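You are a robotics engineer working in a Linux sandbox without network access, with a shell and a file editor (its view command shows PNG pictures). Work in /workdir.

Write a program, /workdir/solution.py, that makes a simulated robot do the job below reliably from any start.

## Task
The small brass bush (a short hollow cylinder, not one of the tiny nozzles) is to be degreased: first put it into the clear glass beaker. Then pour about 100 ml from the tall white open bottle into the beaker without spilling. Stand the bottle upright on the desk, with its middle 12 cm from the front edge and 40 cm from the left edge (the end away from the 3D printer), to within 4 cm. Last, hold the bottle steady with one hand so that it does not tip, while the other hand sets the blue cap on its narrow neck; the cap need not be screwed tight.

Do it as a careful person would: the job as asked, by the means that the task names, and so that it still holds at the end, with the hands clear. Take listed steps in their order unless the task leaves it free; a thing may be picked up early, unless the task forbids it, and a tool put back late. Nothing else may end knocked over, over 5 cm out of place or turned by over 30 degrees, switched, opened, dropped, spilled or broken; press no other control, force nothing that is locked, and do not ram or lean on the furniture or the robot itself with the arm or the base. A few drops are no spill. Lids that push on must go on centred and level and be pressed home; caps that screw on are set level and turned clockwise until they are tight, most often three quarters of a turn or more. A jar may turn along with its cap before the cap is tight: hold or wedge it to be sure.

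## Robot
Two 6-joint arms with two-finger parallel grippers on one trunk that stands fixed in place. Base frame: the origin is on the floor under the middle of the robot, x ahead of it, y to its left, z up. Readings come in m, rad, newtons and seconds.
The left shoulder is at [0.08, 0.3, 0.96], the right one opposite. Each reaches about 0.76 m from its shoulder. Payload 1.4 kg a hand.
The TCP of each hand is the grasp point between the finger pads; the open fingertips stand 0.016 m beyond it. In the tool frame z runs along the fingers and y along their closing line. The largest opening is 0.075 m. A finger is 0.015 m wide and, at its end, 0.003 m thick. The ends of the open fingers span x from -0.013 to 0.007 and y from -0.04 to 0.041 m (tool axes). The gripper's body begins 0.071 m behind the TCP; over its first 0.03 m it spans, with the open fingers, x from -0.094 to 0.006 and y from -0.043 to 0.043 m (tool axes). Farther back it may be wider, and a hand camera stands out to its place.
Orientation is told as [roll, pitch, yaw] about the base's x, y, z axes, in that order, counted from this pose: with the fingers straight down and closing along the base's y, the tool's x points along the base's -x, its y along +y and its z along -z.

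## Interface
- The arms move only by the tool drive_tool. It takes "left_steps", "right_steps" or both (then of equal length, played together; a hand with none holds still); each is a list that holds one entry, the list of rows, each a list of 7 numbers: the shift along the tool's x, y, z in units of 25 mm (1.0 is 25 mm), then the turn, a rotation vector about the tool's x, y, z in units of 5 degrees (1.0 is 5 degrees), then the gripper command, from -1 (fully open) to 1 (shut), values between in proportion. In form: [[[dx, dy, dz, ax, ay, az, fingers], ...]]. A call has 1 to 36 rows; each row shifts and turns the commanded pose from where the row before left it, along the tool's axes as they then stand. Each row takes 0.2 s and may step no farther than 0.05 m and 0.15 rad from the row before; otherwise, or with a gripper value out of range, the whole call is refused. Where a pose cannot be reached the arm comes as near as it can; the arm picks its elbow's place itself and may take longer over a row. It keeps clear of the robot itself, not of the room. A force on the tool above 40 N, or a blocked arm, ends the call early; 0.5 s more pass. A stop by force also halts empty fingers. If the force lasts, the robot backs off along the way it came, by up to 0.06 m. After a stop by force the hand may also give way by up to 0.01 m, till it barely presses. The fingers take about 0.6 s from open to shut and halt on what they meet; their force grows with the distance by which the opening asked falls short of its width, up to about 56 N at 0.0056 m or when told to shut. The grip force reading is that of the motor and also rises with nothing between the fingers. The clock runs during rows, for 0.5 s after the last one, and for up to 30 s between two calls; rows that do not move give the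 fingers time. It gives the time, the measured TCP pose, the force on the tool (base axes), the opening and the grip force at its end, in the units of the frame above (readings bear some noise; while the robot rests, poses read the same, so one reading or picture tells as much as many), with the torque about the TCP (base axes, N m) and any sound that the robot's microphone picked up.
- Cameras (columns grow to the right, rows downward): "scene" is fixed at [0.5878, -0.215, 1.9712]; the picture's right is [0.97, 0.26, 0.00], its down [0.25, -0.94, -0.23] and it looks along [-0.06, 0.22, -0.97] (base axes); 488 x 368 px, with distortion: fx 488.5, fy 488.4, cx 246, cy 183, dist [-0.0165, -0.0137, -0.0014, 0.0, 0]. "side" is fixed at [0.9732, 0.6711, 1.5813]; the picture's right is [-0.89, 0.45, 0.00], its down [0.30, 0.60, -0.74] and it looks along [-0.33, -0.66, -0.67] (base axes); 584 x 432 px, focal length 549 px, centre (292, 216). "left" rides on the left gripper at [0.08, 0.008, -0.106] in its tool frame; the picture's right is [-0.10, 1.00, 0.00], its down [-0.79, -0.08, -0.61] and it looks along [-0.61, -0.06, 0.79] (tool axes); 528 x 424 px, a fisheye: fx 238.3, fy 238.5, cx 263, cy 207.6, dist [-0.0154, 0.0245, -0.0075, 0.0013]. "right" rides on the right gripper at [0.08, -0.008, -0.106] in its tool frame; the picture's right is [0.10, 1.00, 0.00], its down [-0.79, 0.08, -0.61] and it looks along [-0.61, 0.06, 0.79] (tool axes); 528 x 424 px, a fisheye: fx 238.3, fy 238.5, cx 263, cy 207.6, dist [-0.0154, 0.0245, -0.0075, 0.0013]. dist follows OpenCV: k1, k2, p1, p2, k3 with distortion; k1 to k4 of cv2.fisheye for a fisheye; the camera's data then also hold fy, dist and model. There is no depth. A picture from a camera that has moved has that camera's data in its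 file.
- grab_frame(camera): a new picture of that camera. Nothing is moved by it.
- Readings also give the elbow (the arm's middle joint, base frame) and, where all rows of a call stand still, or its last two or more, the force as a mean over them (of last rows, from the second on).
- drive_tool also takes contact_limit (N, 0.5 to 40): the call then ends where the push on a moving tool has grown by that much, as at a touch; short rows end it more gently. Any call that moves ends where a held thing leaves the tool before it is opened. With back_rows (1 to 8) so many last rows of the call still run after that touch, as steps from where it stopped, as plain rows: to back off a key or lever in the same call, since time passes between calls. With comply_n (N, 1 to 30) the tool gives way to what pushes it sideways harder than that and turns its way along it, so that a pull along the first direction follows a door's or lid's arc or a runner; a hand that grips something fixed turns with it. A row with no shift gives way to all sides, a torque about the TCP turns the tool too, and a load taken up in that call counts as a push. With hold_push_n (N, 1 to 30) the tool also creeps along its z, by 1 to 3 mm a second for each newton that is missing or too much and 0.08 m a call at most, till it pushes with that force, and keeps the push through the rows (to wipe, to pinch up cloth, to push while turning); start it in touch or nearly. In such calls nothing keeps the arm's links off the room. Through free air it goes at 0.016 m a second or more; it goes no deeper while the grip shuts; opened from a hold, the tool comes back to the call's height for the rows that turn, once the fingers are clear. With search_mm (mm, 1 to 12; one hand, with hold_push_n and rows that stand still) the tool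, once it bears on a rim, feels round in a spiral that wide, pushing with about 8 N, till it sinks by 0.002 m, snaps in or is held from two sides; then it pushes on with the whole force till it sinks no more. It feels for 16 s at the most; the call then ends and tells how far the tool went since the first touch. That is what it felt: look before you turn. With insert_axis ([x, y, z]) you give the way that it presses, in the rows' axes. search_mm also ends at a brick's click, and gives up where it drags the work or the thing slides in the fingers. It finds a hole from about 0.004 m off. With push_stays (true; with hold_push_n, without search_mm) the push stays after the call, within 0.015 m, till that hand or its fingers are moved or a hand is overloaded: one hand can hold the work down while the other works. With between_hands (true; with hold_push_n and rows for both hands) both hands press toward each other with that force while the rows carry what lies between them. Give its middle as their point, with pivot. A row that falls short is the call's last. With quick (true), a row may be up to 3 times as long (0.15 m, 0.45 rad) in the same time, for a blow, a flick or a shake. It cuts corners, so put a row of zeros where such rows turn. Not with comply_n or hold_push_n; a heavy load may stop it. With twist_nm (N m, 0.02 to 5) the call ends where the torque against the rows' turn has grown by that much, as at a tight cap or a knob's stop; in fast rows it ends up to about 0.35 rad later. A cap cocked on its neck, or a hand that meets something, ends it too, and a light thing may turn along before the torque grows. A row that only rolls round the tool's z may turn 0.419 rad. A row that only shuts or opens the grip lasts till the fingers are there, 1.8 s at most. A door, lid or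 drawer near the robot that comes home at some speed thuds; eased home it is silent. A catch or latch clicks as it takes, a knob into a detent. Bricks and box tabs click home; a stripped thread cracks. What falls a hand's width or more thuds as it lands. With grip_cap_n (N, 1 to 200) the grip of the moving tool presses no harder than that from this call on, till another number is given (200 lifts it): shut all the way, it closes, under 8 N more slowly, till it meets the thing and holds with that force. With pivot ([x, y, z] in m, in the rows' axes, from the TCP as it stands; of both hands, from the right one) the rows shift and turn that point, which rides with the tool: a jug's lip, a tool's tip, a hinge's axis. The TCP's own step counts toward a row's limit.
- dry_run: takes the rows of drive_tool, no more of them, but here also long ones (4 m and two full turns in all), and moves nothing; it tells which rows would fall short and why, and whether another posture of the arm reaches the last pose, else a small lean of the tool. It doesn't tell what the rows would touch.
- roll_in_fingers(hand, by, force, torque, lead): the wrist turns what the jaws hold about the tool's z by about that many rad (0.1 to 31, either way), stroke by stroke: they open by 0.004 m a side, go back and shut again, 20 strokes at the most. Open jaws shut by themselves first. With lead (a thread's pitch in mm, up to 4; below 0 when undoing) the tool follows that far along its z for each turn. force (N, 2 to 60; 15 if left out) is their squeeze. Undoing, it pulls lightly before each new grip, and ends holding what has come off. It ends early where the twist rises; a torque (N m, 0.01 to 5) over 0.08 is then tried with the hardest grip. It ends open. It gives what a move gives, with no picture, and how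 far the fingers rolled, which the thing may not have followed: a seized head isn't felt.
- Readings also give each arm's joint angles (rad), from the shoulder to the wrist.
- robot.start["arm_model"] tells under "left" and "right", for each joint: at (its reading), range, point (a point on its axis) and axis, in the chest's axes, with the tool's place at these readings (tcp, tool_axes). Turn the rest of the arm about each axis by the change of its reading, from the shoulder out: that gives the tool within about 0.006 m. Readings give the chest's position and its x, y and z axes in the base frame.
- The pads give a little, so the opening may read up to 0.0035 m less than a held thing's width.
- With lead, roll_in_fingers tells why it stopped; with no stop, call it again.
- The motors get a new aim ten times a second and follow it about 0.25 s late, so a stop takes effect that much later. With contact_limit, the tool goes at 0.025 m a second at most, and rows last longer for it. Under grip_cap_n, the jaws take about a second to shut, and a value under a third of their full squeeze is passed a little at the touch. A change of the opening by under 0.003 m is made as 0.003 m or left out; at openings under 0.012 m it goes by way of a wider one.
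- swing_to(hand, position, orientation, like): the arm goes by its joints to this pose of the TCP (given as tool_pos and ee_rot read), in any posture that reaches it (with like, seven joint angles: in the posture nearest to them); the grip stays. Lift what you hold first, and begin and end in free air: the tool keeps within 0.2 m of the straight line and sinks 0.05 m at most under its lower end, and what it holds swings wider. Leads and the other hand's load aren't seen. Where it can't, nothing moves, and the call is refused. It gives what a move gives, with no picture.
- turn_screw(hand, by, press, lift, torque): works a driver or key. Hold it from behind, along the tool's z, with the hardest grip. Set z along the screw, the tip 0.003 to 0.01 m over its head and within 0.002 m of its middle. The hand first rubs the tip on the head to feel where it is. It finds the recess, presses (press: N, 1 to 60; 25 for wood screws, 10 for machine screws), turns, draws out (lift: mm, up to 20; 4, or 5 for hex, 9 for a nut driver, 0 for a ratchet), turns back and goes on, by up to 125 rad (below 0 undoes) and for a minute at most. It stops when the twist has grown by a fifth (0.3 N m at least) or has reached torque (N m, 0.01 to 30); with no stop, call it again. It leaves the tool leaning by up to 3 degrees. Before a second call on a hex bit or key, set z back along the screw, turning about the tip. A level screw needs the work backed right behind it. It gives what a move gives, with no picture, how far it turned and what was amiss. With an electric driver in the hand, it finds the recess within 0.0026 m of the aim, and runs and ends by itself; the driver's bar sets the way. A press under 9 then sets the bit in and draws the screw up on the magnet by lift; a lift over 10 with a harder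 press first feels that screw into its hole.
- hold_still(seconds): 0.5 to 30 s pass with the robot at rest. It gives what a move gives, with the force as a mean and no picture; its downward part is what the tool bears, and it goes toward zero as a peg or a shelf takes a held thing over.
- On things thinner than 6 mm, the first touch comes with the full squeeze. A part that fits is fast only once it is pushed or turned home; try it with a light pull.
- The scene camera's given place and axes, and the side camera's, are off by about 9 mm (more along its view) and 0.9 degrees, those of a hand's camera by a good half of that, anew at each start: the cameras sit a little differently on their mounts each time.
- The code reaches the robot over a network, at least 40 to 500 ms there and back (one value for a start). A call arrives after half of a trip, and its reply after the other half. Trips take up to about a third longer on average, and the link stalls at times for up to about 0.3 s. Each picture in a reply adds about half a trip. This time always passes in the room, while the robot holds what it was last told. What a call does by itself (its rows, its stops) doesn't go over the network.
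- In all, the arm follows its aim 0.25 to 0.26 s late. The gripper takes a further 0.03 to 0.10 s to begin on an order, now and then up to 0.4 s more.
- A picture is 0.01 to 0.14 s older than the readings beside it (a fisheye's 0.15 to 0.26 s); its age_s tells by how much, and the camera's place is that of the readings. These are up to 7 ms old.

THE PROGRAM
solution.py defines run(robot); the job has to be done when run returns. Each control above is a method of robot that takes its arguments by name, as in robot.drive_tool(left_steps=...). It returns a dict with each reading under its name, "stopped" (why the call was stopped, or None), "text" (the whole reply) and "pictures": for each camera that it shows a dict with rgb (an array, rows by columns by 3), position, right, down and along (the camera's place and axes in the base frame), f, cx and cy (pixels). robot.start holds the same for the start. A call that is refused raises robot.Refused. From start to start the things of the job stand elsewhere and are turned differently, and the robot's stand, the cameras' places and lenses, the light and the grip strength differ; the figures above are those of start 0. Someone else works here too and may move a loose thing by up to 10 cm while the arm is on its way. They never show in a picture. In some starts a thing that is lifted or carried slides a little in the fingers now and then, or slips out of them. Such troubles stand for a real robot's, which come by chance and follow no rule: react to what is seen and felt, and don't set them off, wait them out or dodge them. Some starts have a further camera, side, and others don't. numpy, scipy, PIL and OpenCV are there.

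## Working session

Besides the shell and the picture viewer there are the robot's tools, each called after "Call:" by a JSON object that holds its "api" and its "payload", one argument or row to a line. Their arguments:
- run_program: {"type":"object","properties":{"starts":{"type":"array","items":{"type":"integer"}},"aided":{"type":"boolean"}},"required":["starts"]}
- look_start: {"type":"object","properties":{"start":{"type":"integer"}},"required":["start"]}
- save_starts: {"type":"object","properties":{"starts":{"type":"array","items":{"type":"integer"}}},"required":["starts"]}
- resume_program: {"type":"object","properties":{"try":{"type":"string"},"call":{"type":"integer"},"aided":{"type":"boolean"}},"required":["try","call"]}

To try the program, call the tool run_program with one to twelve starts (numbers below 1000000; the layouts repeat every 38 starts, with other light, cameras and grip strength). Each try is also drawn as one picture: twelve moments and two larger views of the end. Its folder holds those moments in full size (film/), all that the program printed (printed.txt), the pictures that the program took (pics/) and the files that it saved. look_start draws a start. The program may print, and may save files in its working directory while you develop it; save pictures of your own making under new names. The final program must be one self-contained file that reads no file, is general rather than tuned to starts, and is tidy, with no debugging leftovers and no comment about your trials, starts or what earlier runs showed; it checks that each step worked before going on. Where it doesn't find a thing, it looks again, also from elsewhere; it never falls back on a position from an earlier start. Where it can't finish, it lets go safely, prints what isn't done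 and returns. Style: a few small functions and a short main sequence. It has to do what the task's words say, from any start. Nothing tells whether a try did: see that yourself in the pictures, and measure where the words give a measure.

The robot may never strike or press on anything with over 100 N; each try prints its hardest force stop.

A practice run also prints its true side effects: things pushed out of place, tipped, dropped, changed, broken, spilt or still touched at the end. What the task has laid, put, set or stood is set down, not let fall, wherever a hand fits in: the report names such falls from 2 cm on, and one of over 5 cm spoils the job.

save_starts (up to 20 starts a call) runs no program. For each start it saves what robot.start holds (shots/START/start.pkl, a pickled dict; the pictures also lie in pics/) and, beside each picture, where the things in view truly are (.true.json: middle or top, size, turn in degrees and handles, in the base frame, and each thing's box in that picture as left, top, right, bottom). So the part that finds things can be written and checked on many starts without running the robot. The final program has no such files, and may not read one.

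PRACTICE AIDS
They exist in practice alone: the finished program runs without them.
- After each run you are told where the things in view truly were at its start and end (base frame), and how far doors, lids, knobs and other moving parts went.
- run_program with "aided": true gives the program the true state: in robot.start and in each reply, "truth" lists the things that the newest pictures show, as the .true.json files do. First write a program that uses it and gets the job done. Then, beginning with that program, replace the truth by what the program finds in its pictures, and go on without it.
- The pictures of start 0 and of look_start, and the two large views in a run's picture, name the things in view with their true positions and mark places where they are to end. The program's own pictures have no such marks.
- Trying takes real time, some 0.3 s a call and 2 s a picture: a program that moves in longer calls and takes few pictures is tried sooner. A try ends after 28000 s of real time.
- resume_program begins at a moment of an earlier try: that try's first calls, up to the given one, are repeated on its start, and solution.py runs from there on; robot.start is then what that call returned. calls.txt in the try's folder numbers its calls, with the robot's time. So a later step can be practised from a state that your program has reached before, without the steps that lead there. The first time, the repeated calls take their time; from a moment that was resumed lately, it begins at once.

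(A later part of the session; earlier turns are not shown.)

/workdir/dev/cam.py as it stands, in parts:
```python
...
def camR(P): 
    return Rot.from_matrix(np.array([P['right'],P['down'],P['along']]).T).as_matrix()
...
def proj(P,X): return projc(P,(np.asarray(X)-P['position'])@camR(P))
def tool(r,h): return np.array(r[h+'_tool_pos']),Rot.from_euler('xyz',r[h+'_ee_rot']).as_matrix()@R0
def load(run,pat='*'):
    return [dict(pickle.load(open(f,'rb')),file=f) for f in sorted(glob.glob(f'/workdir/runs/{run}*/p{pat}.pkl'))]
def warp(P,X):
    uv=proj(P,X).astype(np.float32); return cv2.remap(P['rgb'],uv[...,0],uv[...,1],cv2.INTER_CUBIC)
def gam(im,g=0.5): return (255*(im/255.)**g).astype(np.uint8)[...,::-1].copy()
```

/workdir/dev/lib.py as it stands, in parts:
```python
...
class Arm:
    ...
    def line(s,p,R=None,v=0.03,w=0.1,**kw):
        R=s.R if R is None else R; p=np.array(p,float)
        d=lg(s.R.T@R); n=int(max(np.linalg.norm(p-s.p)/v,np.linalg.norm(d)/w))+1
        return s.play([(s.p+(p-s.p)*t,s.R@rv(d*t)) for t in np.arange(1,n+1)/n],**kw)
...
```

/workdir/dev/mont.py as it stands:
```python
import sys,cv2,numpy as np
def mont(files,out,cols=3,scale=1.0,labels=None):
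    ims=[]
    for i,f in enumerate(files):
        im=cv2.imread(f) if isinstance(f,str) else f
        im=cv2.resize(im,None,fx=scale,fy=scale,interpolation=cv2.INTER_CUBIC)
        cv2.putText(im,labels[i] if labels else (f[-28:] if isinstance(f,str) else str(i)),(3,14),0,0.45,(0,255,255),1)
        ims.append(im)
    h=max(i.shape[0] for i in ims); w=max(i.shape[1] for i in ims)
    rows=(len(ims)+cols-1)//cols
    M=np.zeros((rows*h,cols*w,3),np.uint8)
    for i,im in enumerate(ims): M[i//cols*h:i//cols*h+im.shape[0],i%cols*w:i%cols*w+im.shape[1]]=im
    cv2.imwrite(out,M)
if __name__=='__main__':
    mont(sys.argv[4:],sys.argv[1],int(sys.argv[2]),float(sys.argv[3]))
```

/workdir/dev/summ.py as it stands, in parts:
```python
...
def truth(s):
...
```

Call:
{"api": "run_program", "payload": {
  "starts": [2,3,5],
  "aided": true
}}

```text
start 2: the program ran to its end; ended at 79 s after 61 calls; force stops 0; side effects: none; picture: runs/006_start2/film.png
truly, at the start (base frame, m): brass bush middle [0.701, 0.031, 0.758], turned 16.0 degrees; lab beaker middle [0.435, 0.0, 0.797], turned -8.0 degrees; alcohol bottle middle [0.318, -0.111, 0.827], turned -48.0 degrees; black desk top top [0.55, -0.13, 0.75], turned -90.0 degrees; alcohol bottle cap middle [0.403, -0.07, 0.758], turned -90.0 degrees; rubber grommet middle [0.38, 0.373, 0.753], turned 0.0 degrees; sticky note middle [0.312, -0.334, 0.754], its own corners [[0.271, -0.3, 0.753], [0.277, -0.375, 0.753], [0.352, -0.369, 0.754], [0.346, -0.294, 0.754]], 100% lying open; spray button middle [0.478, -0.44, 0.858], slid to -0.0 (shut 0.0, open 0.004); sticky note pad middle [0.311, -0.335, 0.751], turned -85.0 degrees; printed test tower middle [0.536, -0.388, 0.871], turned -82.0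 degrees; pencil middle [0.477, -0.374, 0.754], turned -108.0 degrees; spray bottle middle [0.478, -0.44, 0.798], turned -142.0 degrees; pennant key tag middle [0.408, 0.158, 0.753], turned -137.0 degrees; nozzle packet middle [0.518, -0.202, 0.757], turned -140.0 degrees; pennant key tag middle [0.5, 0.137, 0.753], turned -142.0 degrees; right box flap middle [0.598, 0.423, 0.862], turned to 246.0 degrees (shut 0.0, open 255.0)
truly, at the end (base frame, m): brass bush middle [0.701, 0.031, 0.758], turned 16.0 degrees; lab beaker middle [0.435, 0.0, 0.797], turned -8.0 degrees; alcohol bottle middle [0.318, -0.111, 0.827], turned -48.0 degrees; black desk top top [0.55, -0.13, 0.75], turned -90.0 degrees; alcohol bottle cap middle [0.403, -0.07, 0.758], turned -90.0 degrees; spray button middle [0.478, -0.44, 0.858], slid to -0.0 (shut 0.0, open 0.004); sticky note middle [0.312, -0.334, 0.754], its own corners [[0.271, -0.3, 0.753], [0.277, -0.375, 0.753], [0.352, -0.369, 0.754], [0.346, -0.294, 0.754]], 100% lying open; sticky note pad middle [0.311, -0.335, 0.751], turned -85.0 degrees; rubber grommet middle [0.38, 0.373, 0.753], turned 0.0 degrees; printed test tower middle [0.536, -0.388, 0.871], turned -82.0 degrees; print head lead middle [0.516, -0.559, 1.046]; taped box flap middle [0.423, 0.587, 0.878], turned to 238.0 degrees (shut 0.0, open 255.0); spray bottle middle [0.478, -0.44, 0.798], turned -142.0 degrees; pencil middle [0.477, -0.374, 0.754], turned -108.0 degrees; gantry end stop middle [0.563, -0.524, 0.886], slid to -0.0 (shut 0.0, open 0.002); spray cap middle [0.306, -0.578, 0.764], turned -90.0 degrees
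truly, parts that move: spray button slides from 0 (shut) to 4 (open) mm: -0 at the start, -0 to -0 on the way, -0 at the end; right box flap turns from 0 (shut) to 255 (open) degrees: 246 at the start, 246 to 246 on the way, 246 at the end; head end stop slides from 0 (shut) to 2 (open) mm: -0 at the start, -0 to -0 on the way, -0 at the end; taped box flap turns from 0 (shut) to 255 (open) degrees: 238 at the start, 238 to 238 on the way, 238 at the end; gantry end stop slides from 0 (shut) to 2 (open) mm: -0 at the start, -0 to -0 on the way, -0 at the end

start 3: the program ran to its end; ended at 90 s after 61 calls; force stops 0; side effects: none; picture: runs/006_start3/film.png
truly, at the start (base frame, m): brass bush middle [0.725, 0.19, 0.758], turned 151.0 degrees; lab beaker middle [0.565, 0.106, 0.797], turned 13.0 degrees; alcohol bottle middle [0.46, -0.147, 0.827], turned -30.0 degrees; black desk top top [0.7, -0.08, 0.75], turned -90.0 degrees; alcohol bottle cap middle [0.528, -0.02, 0.758], turned -90.0 degrees; sticky note middle [0.462, -0.284, 0.754], its own corners [[0.421, -0.25, 0.753], [0.427, -0.325, 0.753], [0.502, -0.319, 0.754], [0.496, -0.244, 0.754]], 100% lying open; sticky note pad middle [0.461, -0.285, 0.751], turned -85.0 degrees; rubber grommet middle [0.53, 0.423, 0.753], turned 0.0 degrees; pennant key tag middle [0.558, 0.208, 0.753], turned -137.0 degrees; spray button middle [0.628, -0.39, 0.858], slid to -0.0 (shut 0.0, open 0.004); spray cap middle [0.456, -0.528, 0.764], turned -90.0 degrees; spray bottle middle [0.628, -0.39, 0.798], turned -142.0 degrees; pencil middle [0.627, -0.324, 0.754], turned -108.0 degrees; printed test tower middle [0.686, -0.338, 0.871], turned -82.0 degrees; pennant key tag middle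 [0.65, 0.187, 0.753], turned -142.0 degrees; nozzle packet middle [0.668, -0.152, 0.757], turned -140.0 degrees
truly, at the end (base frame, m): brass bush middle [0.725, 0.19, 0.758], turned 151.0 degrees; lab beaker middle [0.565, 0.106, 0.797], turned 13.0 degrees; alcohol bottle middle [0.46, -0.147, 0.827], turned -30.0 degrees; black desk top top [0.7, -0.08, 0.75], turned -90.0 degrees; alcohol bottle cap middle [0.528, -0.02, 0.758], turned -90.0 degrees; sticky note middle [0.462, -0.284, 0.754], its own corners [[0.421, -0.25, 0.753], [0.427, -0.325, 0.753], [0.502, -0.319, 0.754], [0.496, -0.244, 0.754]], 100% lying open; sticky note pad middle [0.461, -0.285, 0.751], turned -85.0 degrees; spray cap middle [0.456, -0.528, 0.764], turned -90.0 degrees; rubber grommet middle [0.53, 0.423, 0.753], turned 0.0 degrees; spray button middle [0.628, -0.39, 0.858], slid to -0.0 (shut 0.0, open 0.004); print head lead middle [0.666, -0.509, 1.046]; pennant key tag middle [0.558, 0.208, 0.753], turned -137.0 degrees; spray bottle middle [0.628, -0.39, 0.798], turned -142.0 degrees; print head middle [0.638, -0.578, 0.925], slid to 0.0 (shut 0.0, open 0.17); taped box flap middle [0.573, 0.637, 0.878], turned to 238.0 degrees (shut 0.0, open 255.0); printed test tower middle [0.686, -0.338, 0.871], turned -82.0 degrees
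truly, parts that move: spray button slides from 0 (shut) to 4 (open) mm: -0 at the start, -0 to -0 on the way, -0 at the end; print head slides from 0 (shut) to 170 (open) mm: 0 at the start, 0 to 0 on the way, 0 at the end; taped box flap turns from 0 (shut) to 255 (open) degrees: 238 at the start, 238 to 238 on the way, 238 at the end

start 5: the program ran to its end; ended at 80 s after 61 calls; force stops 0; side effects: none; picture: runs/006_start5/film.png
truly, at the start (base frame, m): brass bush middle [0.657, -0.061, 0.758], turned -52.0 degrees; lab beaker middle [0.594, 0.023, 0.797], turned 162.0 degrees; alcohol bottle middle [0.548, -0.1, 0.827], turned 50.0 degrees; black desk top top [0.7, -0.08, 0.75], turned -90.0 degrees; alcohol bottle cap middle [0.47, -0.054, 0.758], turned -90.0 degrees; sticky note middle [0.462, -0.284, 0.754], its own corners [[0.421, -0.25, 0.753], [0.427, -0.325, 0.753], [0.502, -0.319, 0.754], [0.496, -0.244, 0.754]], 100% lying open; sticky note pad middle [0.461, -0.285, 0.751], turned -85.0 degrees; rubber grommet middle [0.53, 0.423, 0.753], turned 0.0 degrees; pennant key tag middle [0.558, 0.208, 0.753], turned -137.0 degrees; spray button middle [0.628, -0.39, 0.858], slid to -0.0 (shut 0.0, open 0.004); spray cap middle [0.456, -0.528, 0.764], turned -90.0 degrees; spray bottle middle [0.628, -0.39, 0.798], turned -142.0 degrees; pencil middle [0.627, -0.324, 0.754], turned -108.0 degrees; printed test tower middle [0.686, -0.338, 0.871], turned -82.0 degrees; pennant key tag middle [0.65, 0.187, 0.753], turned -142.0 degrees; nozzle packet middle [0.668, -0.152, 0.757], turned -140.0 degrees
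truly, at the end (base frame, m): brass bush middle [0.657, -0.061, 0.758], turned -52.0 degrees; lab beaker middle [0.594, 0.023, 0.797], turned 162.0 degrees; alcohol bottle middle [0.548, -0.1, 0.827], turned 50.0 degrees; black desk top top [0.7, -0.08, 0.75], turned -90.0 degrees; alcohol bottle cap middle [0.47, -0.054, 0.758], turned -90.0 degrees; sticky note middle [0.462, -0.284, 0.754], its own corners [[0.421, -0.25, 0.753], [0.427, -0.325, 0.753], [0.502, -0.319, 0.754], [0.496, -0.244, 0.754]], 100% lying open; sticky note pad middle [0.461, -0.285, 0.751], turned -85.0 degrees; spray cap middle [0.456, -0.528, 0.764], turned -90.0 degrees; rubber grommet middle [0.53, 0.423, 0.753], turned 0.0 degrees; spray button middle [0.628, -0.39, 0.858], slid to -0.0 (shut 0.0, open 0.004); print head lead middle [0.666, -0.509, 1.046]; pennant key tag middle [0.558, 0.208, 0.753], turned -137.0 degrees; spray bottle middle [0.628, -0.39, 0.798], turned -142.0 degrees; printed test tower middle [0.686, -0.338, 0.871], turned -82.0 degrees; print head middle [0.638, -0.578, 0.925], slid to 0.0 (shut 0.0, open 0.17); taped box flap middle [0.573, 0.637, 0.878], turned to 238.0 degrees (shut 0.0, open 255.0)
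truly, parts that move: spray button slides from 0 (shut) to 4 (open) mm: -0 at the start, -0 to -0 on the way, -0 at the end; taped box flap turns from 0 (shut) to 255 (open) degrees: 238 at the start, 238 to 238 on the way, 238 at the end; head end stop slides from 0 (shut) to 2 (open) mm: -0 at the start, -0 to -0 on the way, -0 at the end; print head slides from 0 (shut) to 170 (open) mm: 0 at the start, 0 to 0 on the way, 0 at the end
```

```bash
cd /workdir/dev; cat > truecam.py <<'E'
from cam import *
import json
from scipy.optimize import least_squares
def moved(P,x):
    R=camR(P); R=Rot.from_rotvec(x[:3]).as_matrix()@R
    return dict(P,position=np.array(P['position'])+x[3:6],right=R[:,0],down=R[:,1],along=R[:,2])
A=np.linspace(0,2*np.pi,48,endpoint=False)
def rev(c,prof): return np.array([[c[0]+r*np.cos(a),c[1]+r*np.sin(a),0.75+h] for r,h in prof for a in A])
def pts(t):
    n=t['name']
    if n=='sticky note': return np.array(t['corners'])
    if t.get('tilt',9)>1 or t['foot_top_z'][0]>0.751: return None
    c=t['centre']
    if n=='brass bush': return rev(c,[(.008,0),(.008,.016)])
    if n=='alcohol bottle cap': return rev(c,[(.0165,0),(.0165,.016)])
    if n=='spray cap': return rev(c,[(.0095,0),(.0095,.028)])
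    if n=='alcohol bottle': return rev(c,[(.031,0),(.033,.004),(.033,.05),(.033,.105),(.0135,.155)])
def boxres(P,things):
    H,W=P['rgb'].shape[:2]; r=[]
    for t in things:
        X=pts(t) if 'box' in t else None
        if X is None: continue
        b=np.array(t['box'])
        if (b<=1).any() or (b>=[W-1,H-1,W-1,H-1]).any(): continue
        u=proj(P,X); r+=list(np.r_[u.min(0),u.max(0)]-b+[0.5,0.5,0.5,0.5])
    return np.array(r)
def fit(P,things,rot=None):
    if rot is None:
        o=least_squares(lambda x:np.r_[boxres(moved(P,x),things),x[3:]/0.03],np.zeros(6),loss='soft_l1',x_scale=0.01)
        o=least_squares(lambda x:np.r_[boxres(moved(P,x),things),x[3:]/0.03],o.x,loss='cauchy',f_scale=0.7,x_scale=0.01); x=o.x
    else:
        o=least_squares(lambda x:np.r_[boxres(moved(P,np.r_[rot,x]),things),x/0.05],np.zeros(3),loss='soft_l1',x_scale=0.01)
        o=least_squares(lambda x:np.r_[boxres(moved(P,np.r_[rot,x]),things),x/0.05],o.x,loss='cauchy',f_scale=0.7,x_scale=0.01); x=np.r_[rot,o.x]
    return x,np.median(np.abs(o.fun[:-3])) if len(o.fun)>3 else 9,(np.abs(o.fun[:-3])<1.2).sum()
def raysc(P,uv):
    xy=(np.asarray(uv,float)-[P['cx'],P['cy']])/[P['f'],P.get('fy',P['f'])]; d=P.get('dist')
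    if P.get('model')=='fisheye':
        td=np.linalg.norm(xy,axis=-1)+1e-12; t=td.copy()
        for _ in range(6): t2=t*t; t=td/(1+t2*(d[0]+t2*(d[1]+t2*(d[2]+t2*d[3]))))
        return np.concatenate([xy*(np.sin(t)/td)[...,None],np.cos(t)[...,None]],-1)
    if d is not None: xy=cv2.undistortPoints(xy.reshape(-1,1,2),np.eye(3),np.array(d,float)).reshape(xy.shape)
    v=np.concatenate([xy,np.ones(xy.shape[:-1]+(1,))],-1); return v/np.linalg.norm(v,axis=-1,keepdims=True)
LSD=cv2.createLineSegmentDetector(cv2.LSD_REFINE_STD,0.8,0.6,1.0)
def manh(P,draw=False):
    g=(255*np.sqrt(cv2.cvtColor(P['rgb'],cv2.COLOR_RGB2GRAY)/255.)).astype(np.uint8)
    S=LSD.detect(g)[0].reshape(-1,2,2); L=np.linalg.norm(S[:,0]-S[:,1],axis=1)
    ok=L>12
    if P.get('model')=='fisheye':
        m=S.mean(1)-[P['cx'],P['cy']]
        ok&=(np.linalg.norm(S-[P['cx'],P['cy']],axis=2).max(1)<250)&~((m[:,1]>-30)&(np.abs(m[:,0])<95+0.7*np.clip(m[:,1],0,100)))
    S,L=S[ok],L[ok]
    r=raysc(P,S)@camR(P).T; n=np.cross(r[:,0],r[:,1]); n/=np.linalg.norm(n,axis=1)[:,None]
    mid=r.sum(1); mid/=np.linalg.norm(mid,axis=1)[:,None]
    sig=0.004+0.35/L
    def err(Rs):
        e=np.abs(np.einsum('kij,nj->kni',Rs,n))/np.sqrt(np.maximum(1-np.einsum('kij,nj->kni',Rs,mid)**2,0.05))
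        return e
    best=np.zeros(3)
    for step,k in((0.025,6),(0.008,3),(0.002,3)):
        G=best+step*np.stack(np.meshgrid(*[np.arange(-k,k+1)]*3),-1).reshape(-1,3)
        e=err(Rot.from_rotvec(G).as_matrix()).min(2)
        sc=(np.minimum(L,60)*np.exp(-0.5*e**2/(sig**2+(step/2)**2))).sum(1)-20*(G**2).sum(1)/0.07**2
        best=G[sc.argmax()]
    if draw:
        im=gam(P['rgb'],0.7); e=err(Rot.from_rotvec([best]).as_matrix())[0]
        for s,ee,sg in zip(S,e,sig):
            cv2.line(im,tuple(s[0].astype(int)),tuple(s[1].astype(int)),[(0,0,255),(0,255,0),(255,0,0)][ee.argmin()] if ee.min()<1.5*sg else (0,255,255),1)
        return best,im
    return best
if __name__=='__main__':
  import sys
  from mont import mont
  np.set_printoptions(precision=1,suppress=True,formatter={'float':lambda x:'%5.1f'%x})
  ims=[]
  for d in load(sys.argv[1]):
        P=d['pic']; x,m,n=fit(P,d['truth']); r,im=manh(P,True); y,m2,n2=fit(P,d['truth'],r); ims.append(im)
        tip=np.zeros(3)
        if d['cam']!='scene':
            p,R=tool(d['r'],d['cam']); tip=P['position']+y[3:]+Rot.from_rotvec(r).apply(p-P['position'])-p
        print(d['cam'][0],'%2s'%d['tag'],'box',np.degrees(x[:3]),'%.1f %2d'%(m,n),'manh',np.degrees(r),y[3:]*1000,'%.1f %2d'%(m2,n2),'tip',tip*1000)
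  mont([ims[i] for i in (0,2,3,4,5,7,8,9,11,17,19,21)],'/workdir/v/a.png',4,0.9)
E
python3 truecam.py 006_start3
```

```text
l  s box [  0.0   0.0   0.0] 9.0  0 manh [ -1.5   3.3  -0.6] [  0.0   0.0   0.0] 9.0  0 tip [ -6.2  -3.6  -4.1]
r  s box [  0.0   0.0   0.0] 9.0  0 manh [ -0.3  -5.7   1.2] [  0.0   0.0   0.0] 9.0  0 tip [ 10.0   1.2   8.5]
s  s box [  0.0   0.0   0.0] 9.0  0 manh [ -0.1  -0.2   0.7] [  0.0   0.0   0.0] 9.0  0 tip [  0.0   0.0   0.0]
l  0 box [  0.0   0.0   0.0] 9.0  0 manh [ -0.9   3.8  -1.1] [  0.0   0.0   0.0] 9.0  0 tip [ -5.8  -3.2  -6.5]
l  1 box [  0.0   0.0   0.0] 9.0  0 manh [  1.4   3.6  -1.0] [  0.0   0.0   0.0] 9.0  0 tip [ -5.3   0.1  -6.7]
l  2 box [  0.0   0.0   0.0] 9.0  0 manh [  1.4   4.2  -1.4] [  0.0   0.0   0.0] 9.0  0 tip [ -5.4  -1.3  -9.1]
l  3 box [  0.0   0.0   0.0] 9.0  0 manh [  1.0   3.6  -1.8] [  0.0   0.0   0.0] 9.0  0 tip [ -3.8  -3.0  -8.2]
l  4 box [  0.0   0.0   0.0] 9.0  0 manh [  1.8   3.6  -1.5] [  0.0   0.0   0.0] 9.0  0 tip [ -2.7  -2.6  -9.2]
l  5 box [  0.0   0.0   0.0] 9.0  0 manh [  1.2   4.4  -3.0] [  0.0   0.0   0.0] 9.0  0 tip [ -0.7  -6.8 -10.3]
l  6 box [  0.0   0.0   0.0] 9.0  0 manh [  1.4   3.3  -1.5] [  0.0   0.0   0.0] 9.0  0 tip [ -5.7  -0.4  -6.0]
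l  7 box [  0.0   0.0   0.0] 9.0  0 manh [  2.0   4.2  -0.9] [  0.0   0.0   0.0] 9.0  0 tip [ -3.0  -0.5  -9.6]
l  8 box [  0.0   0.0   0.0] 9.0  0 manh [  0.4   3.7  -1.1] [  0.0   0.0   0.0] 9.0  0 tip [ -3.7  -0.6  -3.2]
l  9 box [  0.0   0.0   0.0] 9.0  0 manh [  2.5   4.1  -1.3] [  0.0   0.0   0.0] 9.0  0 tip [ -1.2  -2.1  -8.7]
l 10 box [  0.0   0.0   0.0] 9.0  0 manh [  2.3   2.8  -1.1] [  0.0   0.0   0.0] 9.0  0 tip [ -4.5   0.8  -7.5]
l 11 box [  0.0   0.0   0.0] 9.0  0 manh [  1.3   4.1  -1.4] [  0.0   0.0   0.0] 9.0  0 tip [ -5.4  -1.3  -8.8]
l 12 box [  0.0   0.0   0.0] 9.0  0 manh [ -0.2   3.6  -1.3] [  0.0   0.0   0.0] 9.0  0 tip [ -5.3  -2.7  -6.3]
r  0 box [  0.0   0.0   0.0] 9.0  0 manh [  1.3  -5.2   1.2] [  0.0   0.0   0.0] 9.0  0 tip [  6.0   4.0  10.4]
r  1 box [  0.0   0.0   0.0] 9.0  0 manh [  3.0  -4.3   1.2] [  0.0   0.0   0.0] 9.0  0 tip [  4.9   5.9   9.1]
r  2 box [  0.0   0.0   0.0] 9.0  0 manh [  2.0  -5.0   1.0] [  0.0   0.0   0.0] 9.0  0 tip [  2.1   3.3  12.1]
r  3 box [  0.0   0.0   0.0] 9.0  0 manh [  0.9  -5.4   0.9] [  0.0   0.0   0.0] 9.0  0 tip [  0.3   2.0  12.1]
r  4 box [  0.0   0.0   0.0] 9.0  0 manh [  1.1  -5.0   0.8] [  0.0   0.0   0.0] 9.0  0 tip [ -1.6   1.4  11.1]
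r  5 box [  0.0   0.0   0.0] 9.0  0 manh [  0.1  -5.3   0.1] [  0.0   0.0   0.0] 9.0  0 tip [ -4.4   0.1  10.8]
r  6 box [  0.0   0.0   0.0] 9.0  0 manh [  1.0  -5.4   0.6] [  0.0   0.0   0.0] 9.0  0 tip [  1.8   1.8  12.4]
r  7 box [  0.0   0.0   0.0] 9.0  0 manh [  1.7  -5.1   0.6] [  0.0   0.0   0.0] 9.0  0 tip [  1.4   1.5   8.8]
r  8 box [  0.0   0.0   0.0] 9.0  0 manh [  1.5  -5.8   0.7] [  0.0   0.0   0.0] 9.0  0 tip [ -1.1   0.6   7.2]
r  9 box [  0.0   0.0   0.0] 9.0  0 manh [  2.1  -4.0   1.0] [  0.0   0.0   0.0] 9.0  0 tip [  0.4   2.4   8.6]
r 10 box [  0.0   0.0   0.0] 9.0  0 manh [  2.4  -4.8   0.6] [  0.0   0.0   0.0] 9.0  0 tip [  2.1   2.5  11.0]
r 11 box [  0.0   0.0   0.0] 9.0  0 manh [  2.1  -5.0   1.3] [  0.0   0.0   0.0] 9.0  0 tip [  2.0   3.9  12.2]
r 12 box [  0.0   0.0   0.0] 9.0  0 manh [  1.1  -5.5   1.2] [  0.0   0.0   0.0] 9.0  0 tip [  6.1   3.7  11.2]
```

View /workdir/v/a.png

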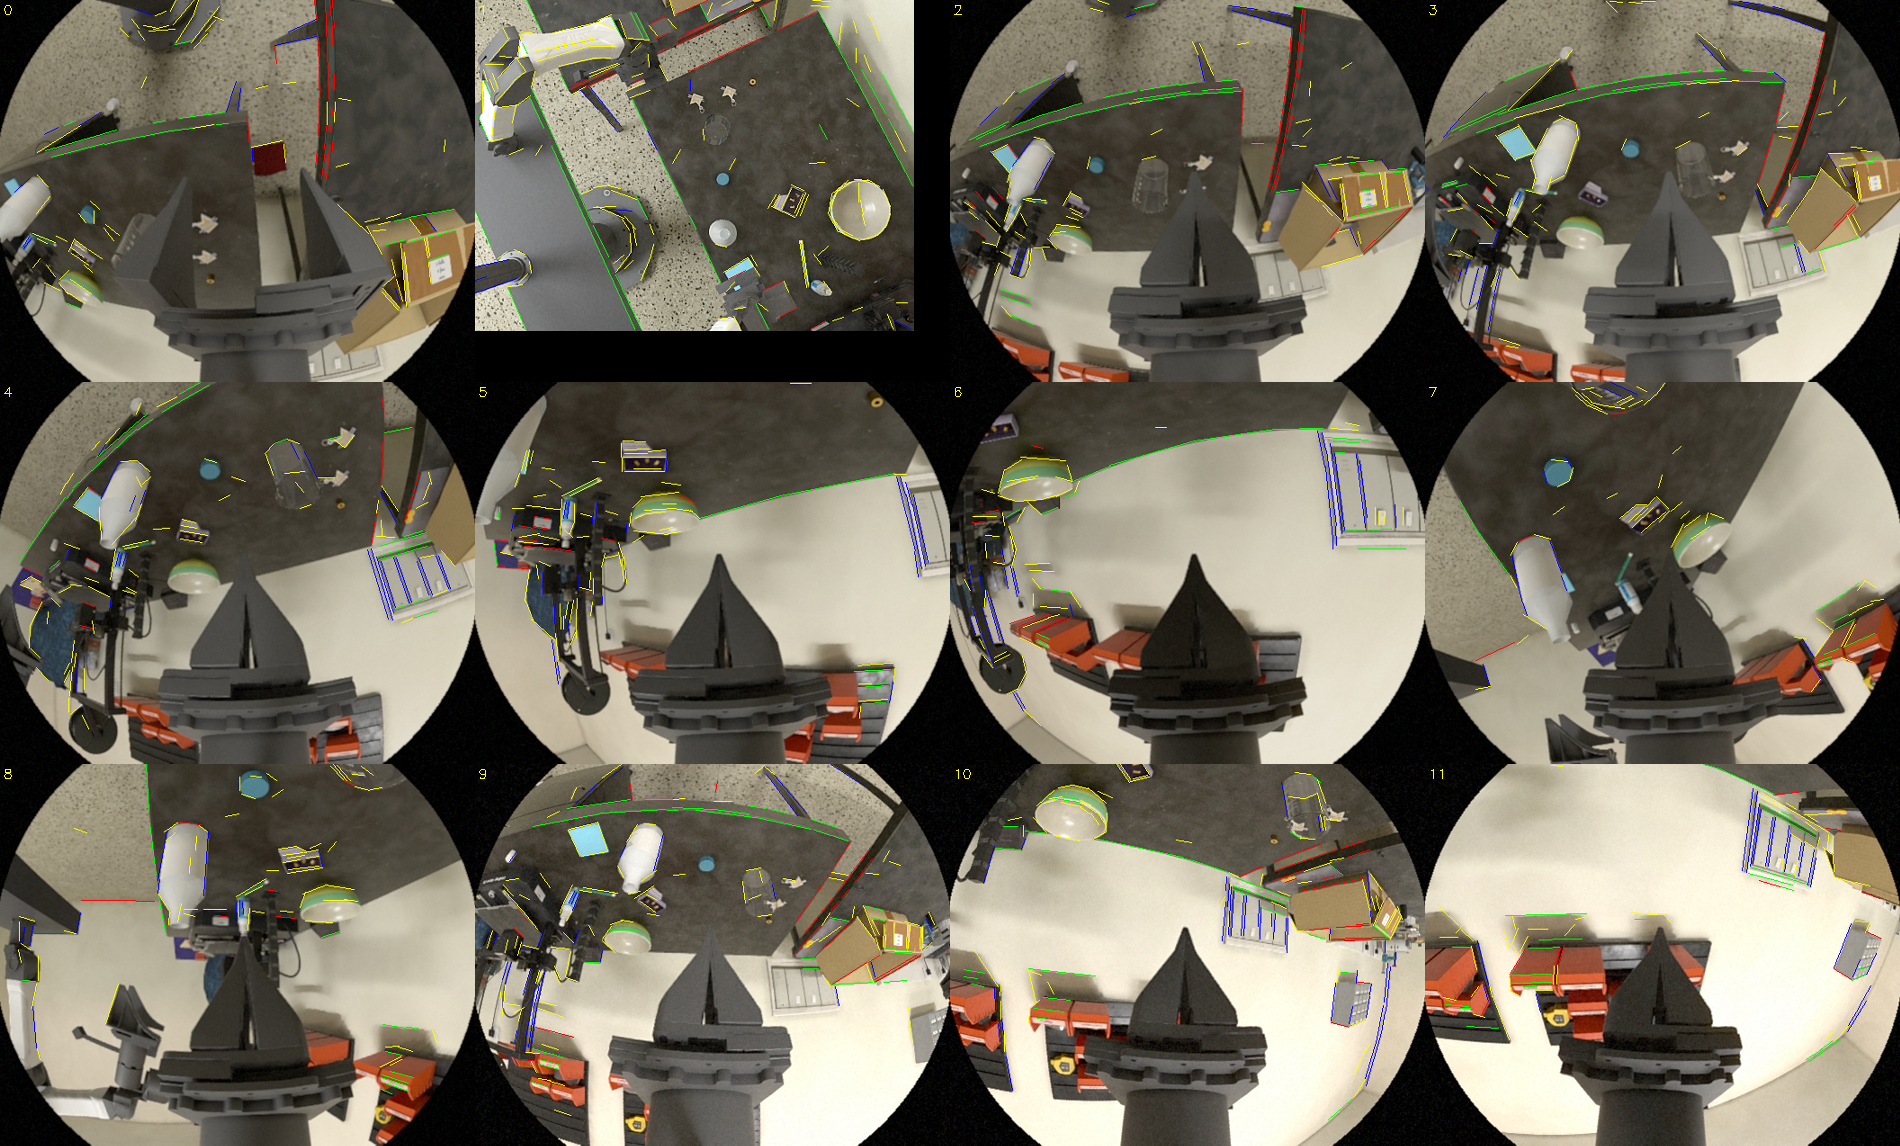

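```bash
cd /workdir
cd dev; cat > t.py <<'E'
from truecam import *
from mont import mont
ims=[]
for run,pat,name,W,H in (('005','001*','alcohol bottle',0.05,0.17),('005','002*','alcohol bottle',0.05,0.17),('005','006*','lab beaker',0.05,0.17),('005','001*','lab beaker',0.05,0.17),('005','003*','alcohol bottle cap',0.05,0.17)):
    d=load(run,pat)[0]; P=d['pic']; r=manh(P); P=moved(P,np.r_[r,0,0,0]); print(np.degrees(r))
    c=[t for t in json.load(open('/workdir/shots/0/pics/000_scene.true.json'))['things'] if t['name']==name][0]['centre']
    v=np.array(c)-P['position']; v[2]=0; v/=np.linalg.norm(v); s=np.cross(v,[0,0,1])
    a,b=np.meshgrid(np.arange(-W,W,0.00025),np.arange(H,-0.02,-0.00025))
    X=np.array([c[0],c[1],0.75])+a[...,None]*s+b[...,None]*[0,0,1]
    im=gam(warp(P,X),0.9)
    for k in np.arange(-W,W,0.01):
        for j in np.arange(H,-0.02,-0.01): cv2.circle(im,(round((k+W)/0.00025),round((H-j)/0.00025)),3 if abs(k)<1e-6 or abs(j)<1e-6 else 1,(0,0,255),-1)
    ims.append(im)
mont(ims,'/workdir/v/a.png',5,1)
E
python3 t.py
```

```text
[ 0.22918312  1.54698605 -0.74484513]
[ 0.34377468  1.54698605 -1.66157761]
[ 1.89076072  2.46371852 -0.80214091]
[ 0.22918312  1.54698605 -0.74484513]
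[ 0.22918312  1.54698605 -0.68754935]
```

View /workdir/v/a.png

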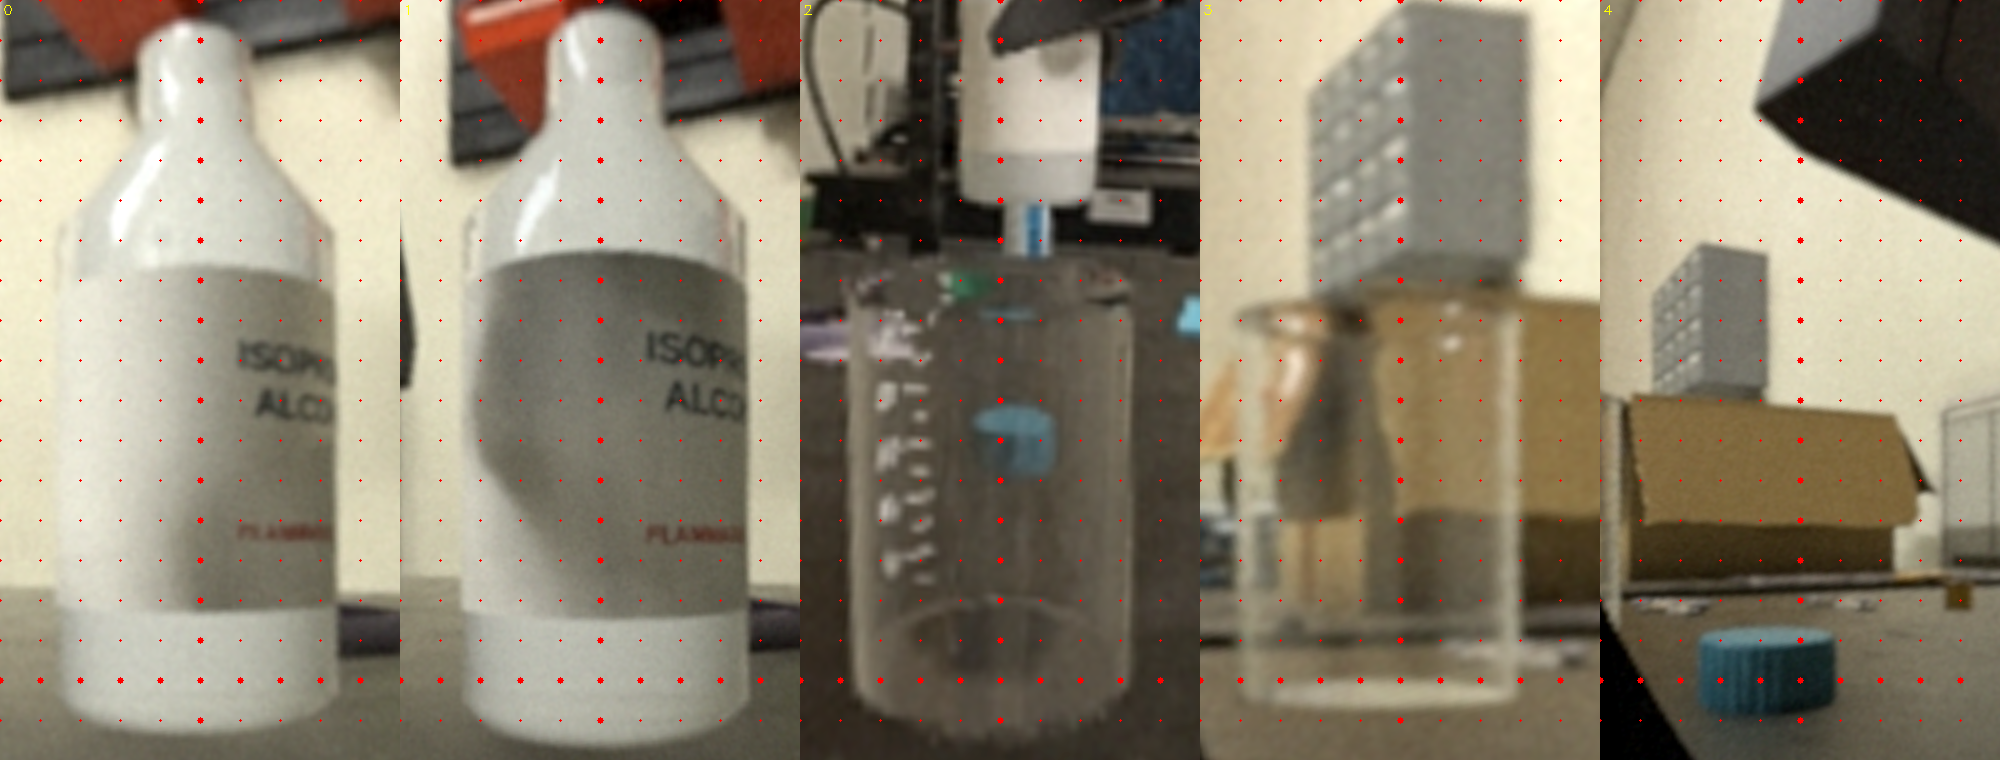

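```bash
cd /workdir/dev; cat > edge.py <<'E'
from truecam import *
from scipy.ndimage import map_coordinates
BOTTLE=[(0,0),(.031,0),(.033,.003),(.033,.110),(.0135,.137),(.0135,.155),(0,.155)]
CAP=[(0,0),(.0165,0),(.0165,.016),(0,.016)]
BUSH=[(0,0),(.008,0),(.008,.016),(0,.016)]
BEAKER=[(0,0),(.035,0),(.035,.095),(0,.095)]
def outline(prof,eye,M=48,step=0.005):
    prof=np.array(prof,float); Pp=[prof[0]]
    for a,b in zip(prof,prof[1:]):
        n=1 if a[1]==b[1] else int(np.ceil(np.linalg.norm(b-a)/step))
        Pp+=[a+(b-a)*k/n for k in range(1,n+1)]
    r,h=np.array(Pp).T; a=np.arange(M)*2*np.pi/M
    V=np.stack([np.outer(r,np.cos(a)),np.outer(r,np.sin(a)),np.outer(h,0*a+1)],-1); N=np.roll(V,-1,1)
    nrm=np.cross(N[:-1]-V[1:],N[1:]-V[:-1]); front=((eye-V[:-1])*nrm).sum(-1)>0
    ring=front[:-1].astype(int)-front[1:]; side=np.roll(front,1,1).astype(int)-front
    A=np.r_[V[1:-1][ring>0],N[1:-1][ring<0],V[1:][side>0],V[:-1][side<0]]
    B=np.r_[N[1:-1][ring>0],V[1:-1][ring<0],V[:-1][side>0],V[1:][side<0]]
    return A,B
def seek(P,A,B,k=4):
    a,b=proj(P,A),proj(P,B); m=(a+b)/2; t=b-a; L=np.linalg.norm(t,axis=1)+1e-9; n=np.c_[t[:,1],-t[:,0]]/L[:,None]
    s=np.arange(-k-0.5,k+0.51,0.25); uv=(m[:,None]+s[:,None]*n[:,None]).astype(np.float32)
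    I=cv2.remap(cv2.GaussianBlur(P['rgb'].astype(np.float32),(0,0),0.6),uv[...,0],uv[...,1],cv2.INTER_CUBIC)
    g=np.linalg.norm(I[:,4:]-I[:,:-4],axis=2); j=g.argmax(1)
    H,W=P['rgb'].shape[:2]; ok=(m>6).all(1)&(m<[W-6,H-6]).all(1)&(g.max(1)>10)&(j>0)&(j<g.shape[1]-1)
    if P.get('model')=='fisheye':
        c=m-[P['cx'],P['cy']]; ok&=(np.linalg.norm(c,axis=1)<245)&~((c[:,1]>-20)&(np.abs(c[:,0])<8+0.75*(c[:,1]+20)))
    return (m+s[2:-2][j][:,None]*n)[ok],n[ok],((A+B)/2)[ok],np.minimum(L,3)[ok]
def line(a,b,n):
    t=np.linspace(0,1,n+1)[:,None]; X=np.array(a)+(np.array(b)-a)*t; return X[:-1],X[1:]
def curves(T,eye):
    C=[]
    for n,pr in(('alcohol bottle',BOTTLE[:4]+[(0,.11)]),('alcohol bottle cap',CAP)):
        f=np.r_[T[n]['centre'][:2],0.75]; A,B=outline(pr,eye-f); ok=A[:,2]+B[:,2]<0.21; C.append((A[ok]+f,B[ok]+f))
    f=np.r_[T['brass bush']['centre'][:2],0.766]; a=np.arange(25)*2*np.pi/24; X=f+0.008*np.c_[np.cos(a),np.sin(a),0*a]; C.append((X[:-1],X[1:]))
    c=np.array(T['sticky note']['corners'])
    for i in range(4): C.append(line(c[i]*.9+.1*c[i-1],c[i-1]*.9+.1*c[i],8))
    x,y,z=T['black desk top']['top']
    C.append(line([x+.3,y-.1,z],[x+.3,y+.37,z],40))
    if eye[1]<y+.36: C.append(line([x-.29,y+.38,z],[x+.29,y+.38,z],40))
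    if eye[0]>x-.29: C.append(line([x-.3,y-.37,z],[x-.3,y+.37,z],40))
    return np.concatenate([c[0] for c in C]),np.concatenate([c[1] for c in C])
def truepose(P,T,x0):
    x=x0.copy()
    for k in (10,6,3,2,2):
        Q=moved(P,x); m,n,X,w=seek(Q,*curves(T,Q['position']),k)
        o=least_squares(lambda y:np.r_[((proj(moved(P,y),X)-m)*n).sum(1)*np.sqrt(w),(y-x0)/[.003,.003,.003,.01,.01,.01]],x,loss='cauchy',f_scale=k/4,x_scale=0.01); x=o.x
    return x,(m,n,X,w),np.median(np.abs(o.fun))
if __name__=='__main__':
  import sys,os; from summ import truth; from mont import mont
  os.chdir('/workdir'); np.set_printoptions(formatter={'float':lambda x:'%5.1f'%x})
  for s in (2,3,5):
    T=truth(s); out=[];ims=[]
    for d in load(f'006_start{s}'):
        P=d['pic']; r=manh(P); t=np.zeros(3)
        if d['cam']!='scene':
            p,R=tool(d['r'],d['cam']); t=Rot.from_rotvec(r).apply(P['position']-p)-(P['position']-p)
        x,obs,e=truepose(P,T,np.r_[r,t]); out.append((d,x,obs,e))
        im=gam(P['rgb'],0.7)
        for u in proj(moved(P,x),obs[2]): cv2.circle(im,(round(u[0]),round(u[1])),0,(0,0,255))
        ims.append(im)
        if s==3 and d['cam']!='scene': print(d['cam'][0],'%2s'%d['tag'],np.degrees(x[:3]),np.degrees(x[:3]-r),x[3:]*1000,'tip',1000*(P['position']+x[3:]+Rot.from_rotvec(x[:3]).apply(p-P['position'])-p),'%.2f'%e,len(obs[0]))
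    pickle.dump(out,open(f'v/true{s}.pkl','wb'))
    if s==3: mont([ims[i] for i in (3,5,16,18)],'/workdir/v/a.png',2,1.5)
E
python3 edge.py
```

```text
l  s [ -1.5   3.2  -0.9] [ -0.0  -0.0  -0.3] [  2.0   0.6   1.3] tip [ -4.3  -3.4  -2.8] 0.25 109
r  s [ -0.4  -6.2   1.2] [ -0.0  -0.5  -0.0] [-16.0  -0.3  -5.0] tip [ -5.2   0.8   4.2] 0.44 170
l  0 [  0.0   3.6  -1.0] [  0.9  -0.1   0.1] [ -1.4   1.9  -2.0] tip [ -6.9   0.3  -8.4] 0.29 174
l  1 [  1.9   3.7  -1.0] [  0.6   0.1   0.0] [  2.4   5.0  -2.4] tip [ -3.0   6.0  -9.3] 0.28 222
l  2 [  1.7   3.5  -1.5] [  0.3  -0.6  -0.0] [  0.1   5.4  -6.4] tip [ -4.6   4.3 -14.6] 0.29 231
l  3 [  1.0   3.6  -1.7] [  0.0   0.0   0.1] [  0.3   6.3  -8.2] tip [ -3.4   3.5 -16.5] 0.30 174
l  4 [  1.8   3.6  -1.5] [ -0.0  -0.0   0.0] [ -1.9  62.5  -8.7] tip [ -4.6  59.9 -17.8] 0.04 52
l  5 [  1.2   4.4  -2.9] [ -0.0  -0.0   0.0] [ -1.1  10.8  -4.9] tip [ -1.8   4.0 -15.2] 0.01 45
l  6 [  2.0   3.2  -1.6] [  0.5  -0.1  -0.0] [  4.6 -22.8 -17.9] tip [ -1.1 -22.7 -24.9] 0.39 68
l  7 [  1.9   3.5  -1.6] [ -0.1  -0.7  -0.7] [  2.4   2.1  -9.4] tip [ -0.2  -0.2 -17.5] 0.07 133
l  8 [  1.3   3.2  -1.5] [  0.9  -0.5  -0.4] [ -0.5   5.4 -12.8] tip [ -5.0   4.9 -17.7] 0.29 154
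l  9 [  2.5   3.8  -1.4] [ -0.0  -0.3  -0.1] [  4.1   9.5  -9.5] tip [  3.0   7.2 -17.6] 0.31 142
l 10 [  2.5   3.1  -1.1] [  0.2   0.4  -0.0] [  3.6  10.2  -9.0] tip [ -1.3  11.2 -17.3] 0.31 188
l 11 [  1.7   3.6  -1.5] [  0.3  -0.4  -0.1] [  0.2   5.7  -7.0] tip [ -4.8   4.5 -15.2] 0.30 231
l 12 [  0.1   3.5  -1.2] [  0.4  -0.1   0.1] [ -0.9   1.7  -1.9] tip [ -6.1  -0.3  -8.1] 0.32 180
r  0 [  1.5  -5.6   1.1] [  0.2  -0.4  -0.1] [-17.7   4.7  -0.1] tip [-11.2   8.6  11.2] 0.28 230
r  1 [  3.0  -4.4   1.2] [  0.0  -0.1  -0.0] [-22.6  11.3   0.2] tip [-17.6  17.2   9.4] 0.30 238
r  2 [  1.3  -6.0  -0.2] [ -0.7  -0.9  -1.2] [ -2.3  -8.3 -21.4] tip [  1.4  -7.8  -8.0] 0.08 80
r  3 [  0.9  -5.4   0.8] [  0.0   0.0  -0.0] [  2.5 -25.5  -5.2] tip [  2.8 -23.6   6.9] 0.07 63
r  4 [  1.1  -5.0   0.5] [ -0.0   0.0  -0.3] [  4.2 -26.8  -6.1] tip [  2.9 -25.9   4.9] 0.06 63
r  5 [  0.1  -5.3   0.1] [  0.0  -0.0  -0.0] [  5.9  -0.2  -7.7] tip [  1.5  -0.1   3.1] 0.01 20
r  6 [  1.0  -5.4   0.6] [  0.1  -0.0   0.0] [-21.8   4.4   6.3] tip [-20.0   6.2  18.8] 0.03 94
r  7 [ -0.4  -7.3  -2.7] [ -2.0  -2.2  -3.3] [-20.0  24.6 -20.0] tip [-10.9  21.3 -12.3] 0.38 67
r  8 [  1.5  -5.8   0.7] [ -0.0   0.1  -0.0] [  9.6 -24.0  -5.5] tip [  8.5 -23.4   1.7] 0.02 59
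r  9 [  2.3  -4.0   1.0] [  0.2  -0.0  -0.0] [-25.5   8.6   5.9] tip [-25.1  11.0  14.5] 0.18 88
r 10 [  2.7  -4.4   0.8] [  0.3   0.3   0.2] [-19.7   6.3   2.7] tip [-18.1   9.3  13.7] 0.05 140
r 11 [ -0.2  -8.4  -3.0] [ -2.4  -3.4  -4.3] [-30.8  38.0 -43.5] tip [-23.2  31.5 -26.3] 0.25 102
r 12 [  1.4  -5.6   1.2] [  0.3  -0.1   0.0] [-18.1   5.4   0.6] tip [-11.9   9.5  12.2] 0.30 239
```

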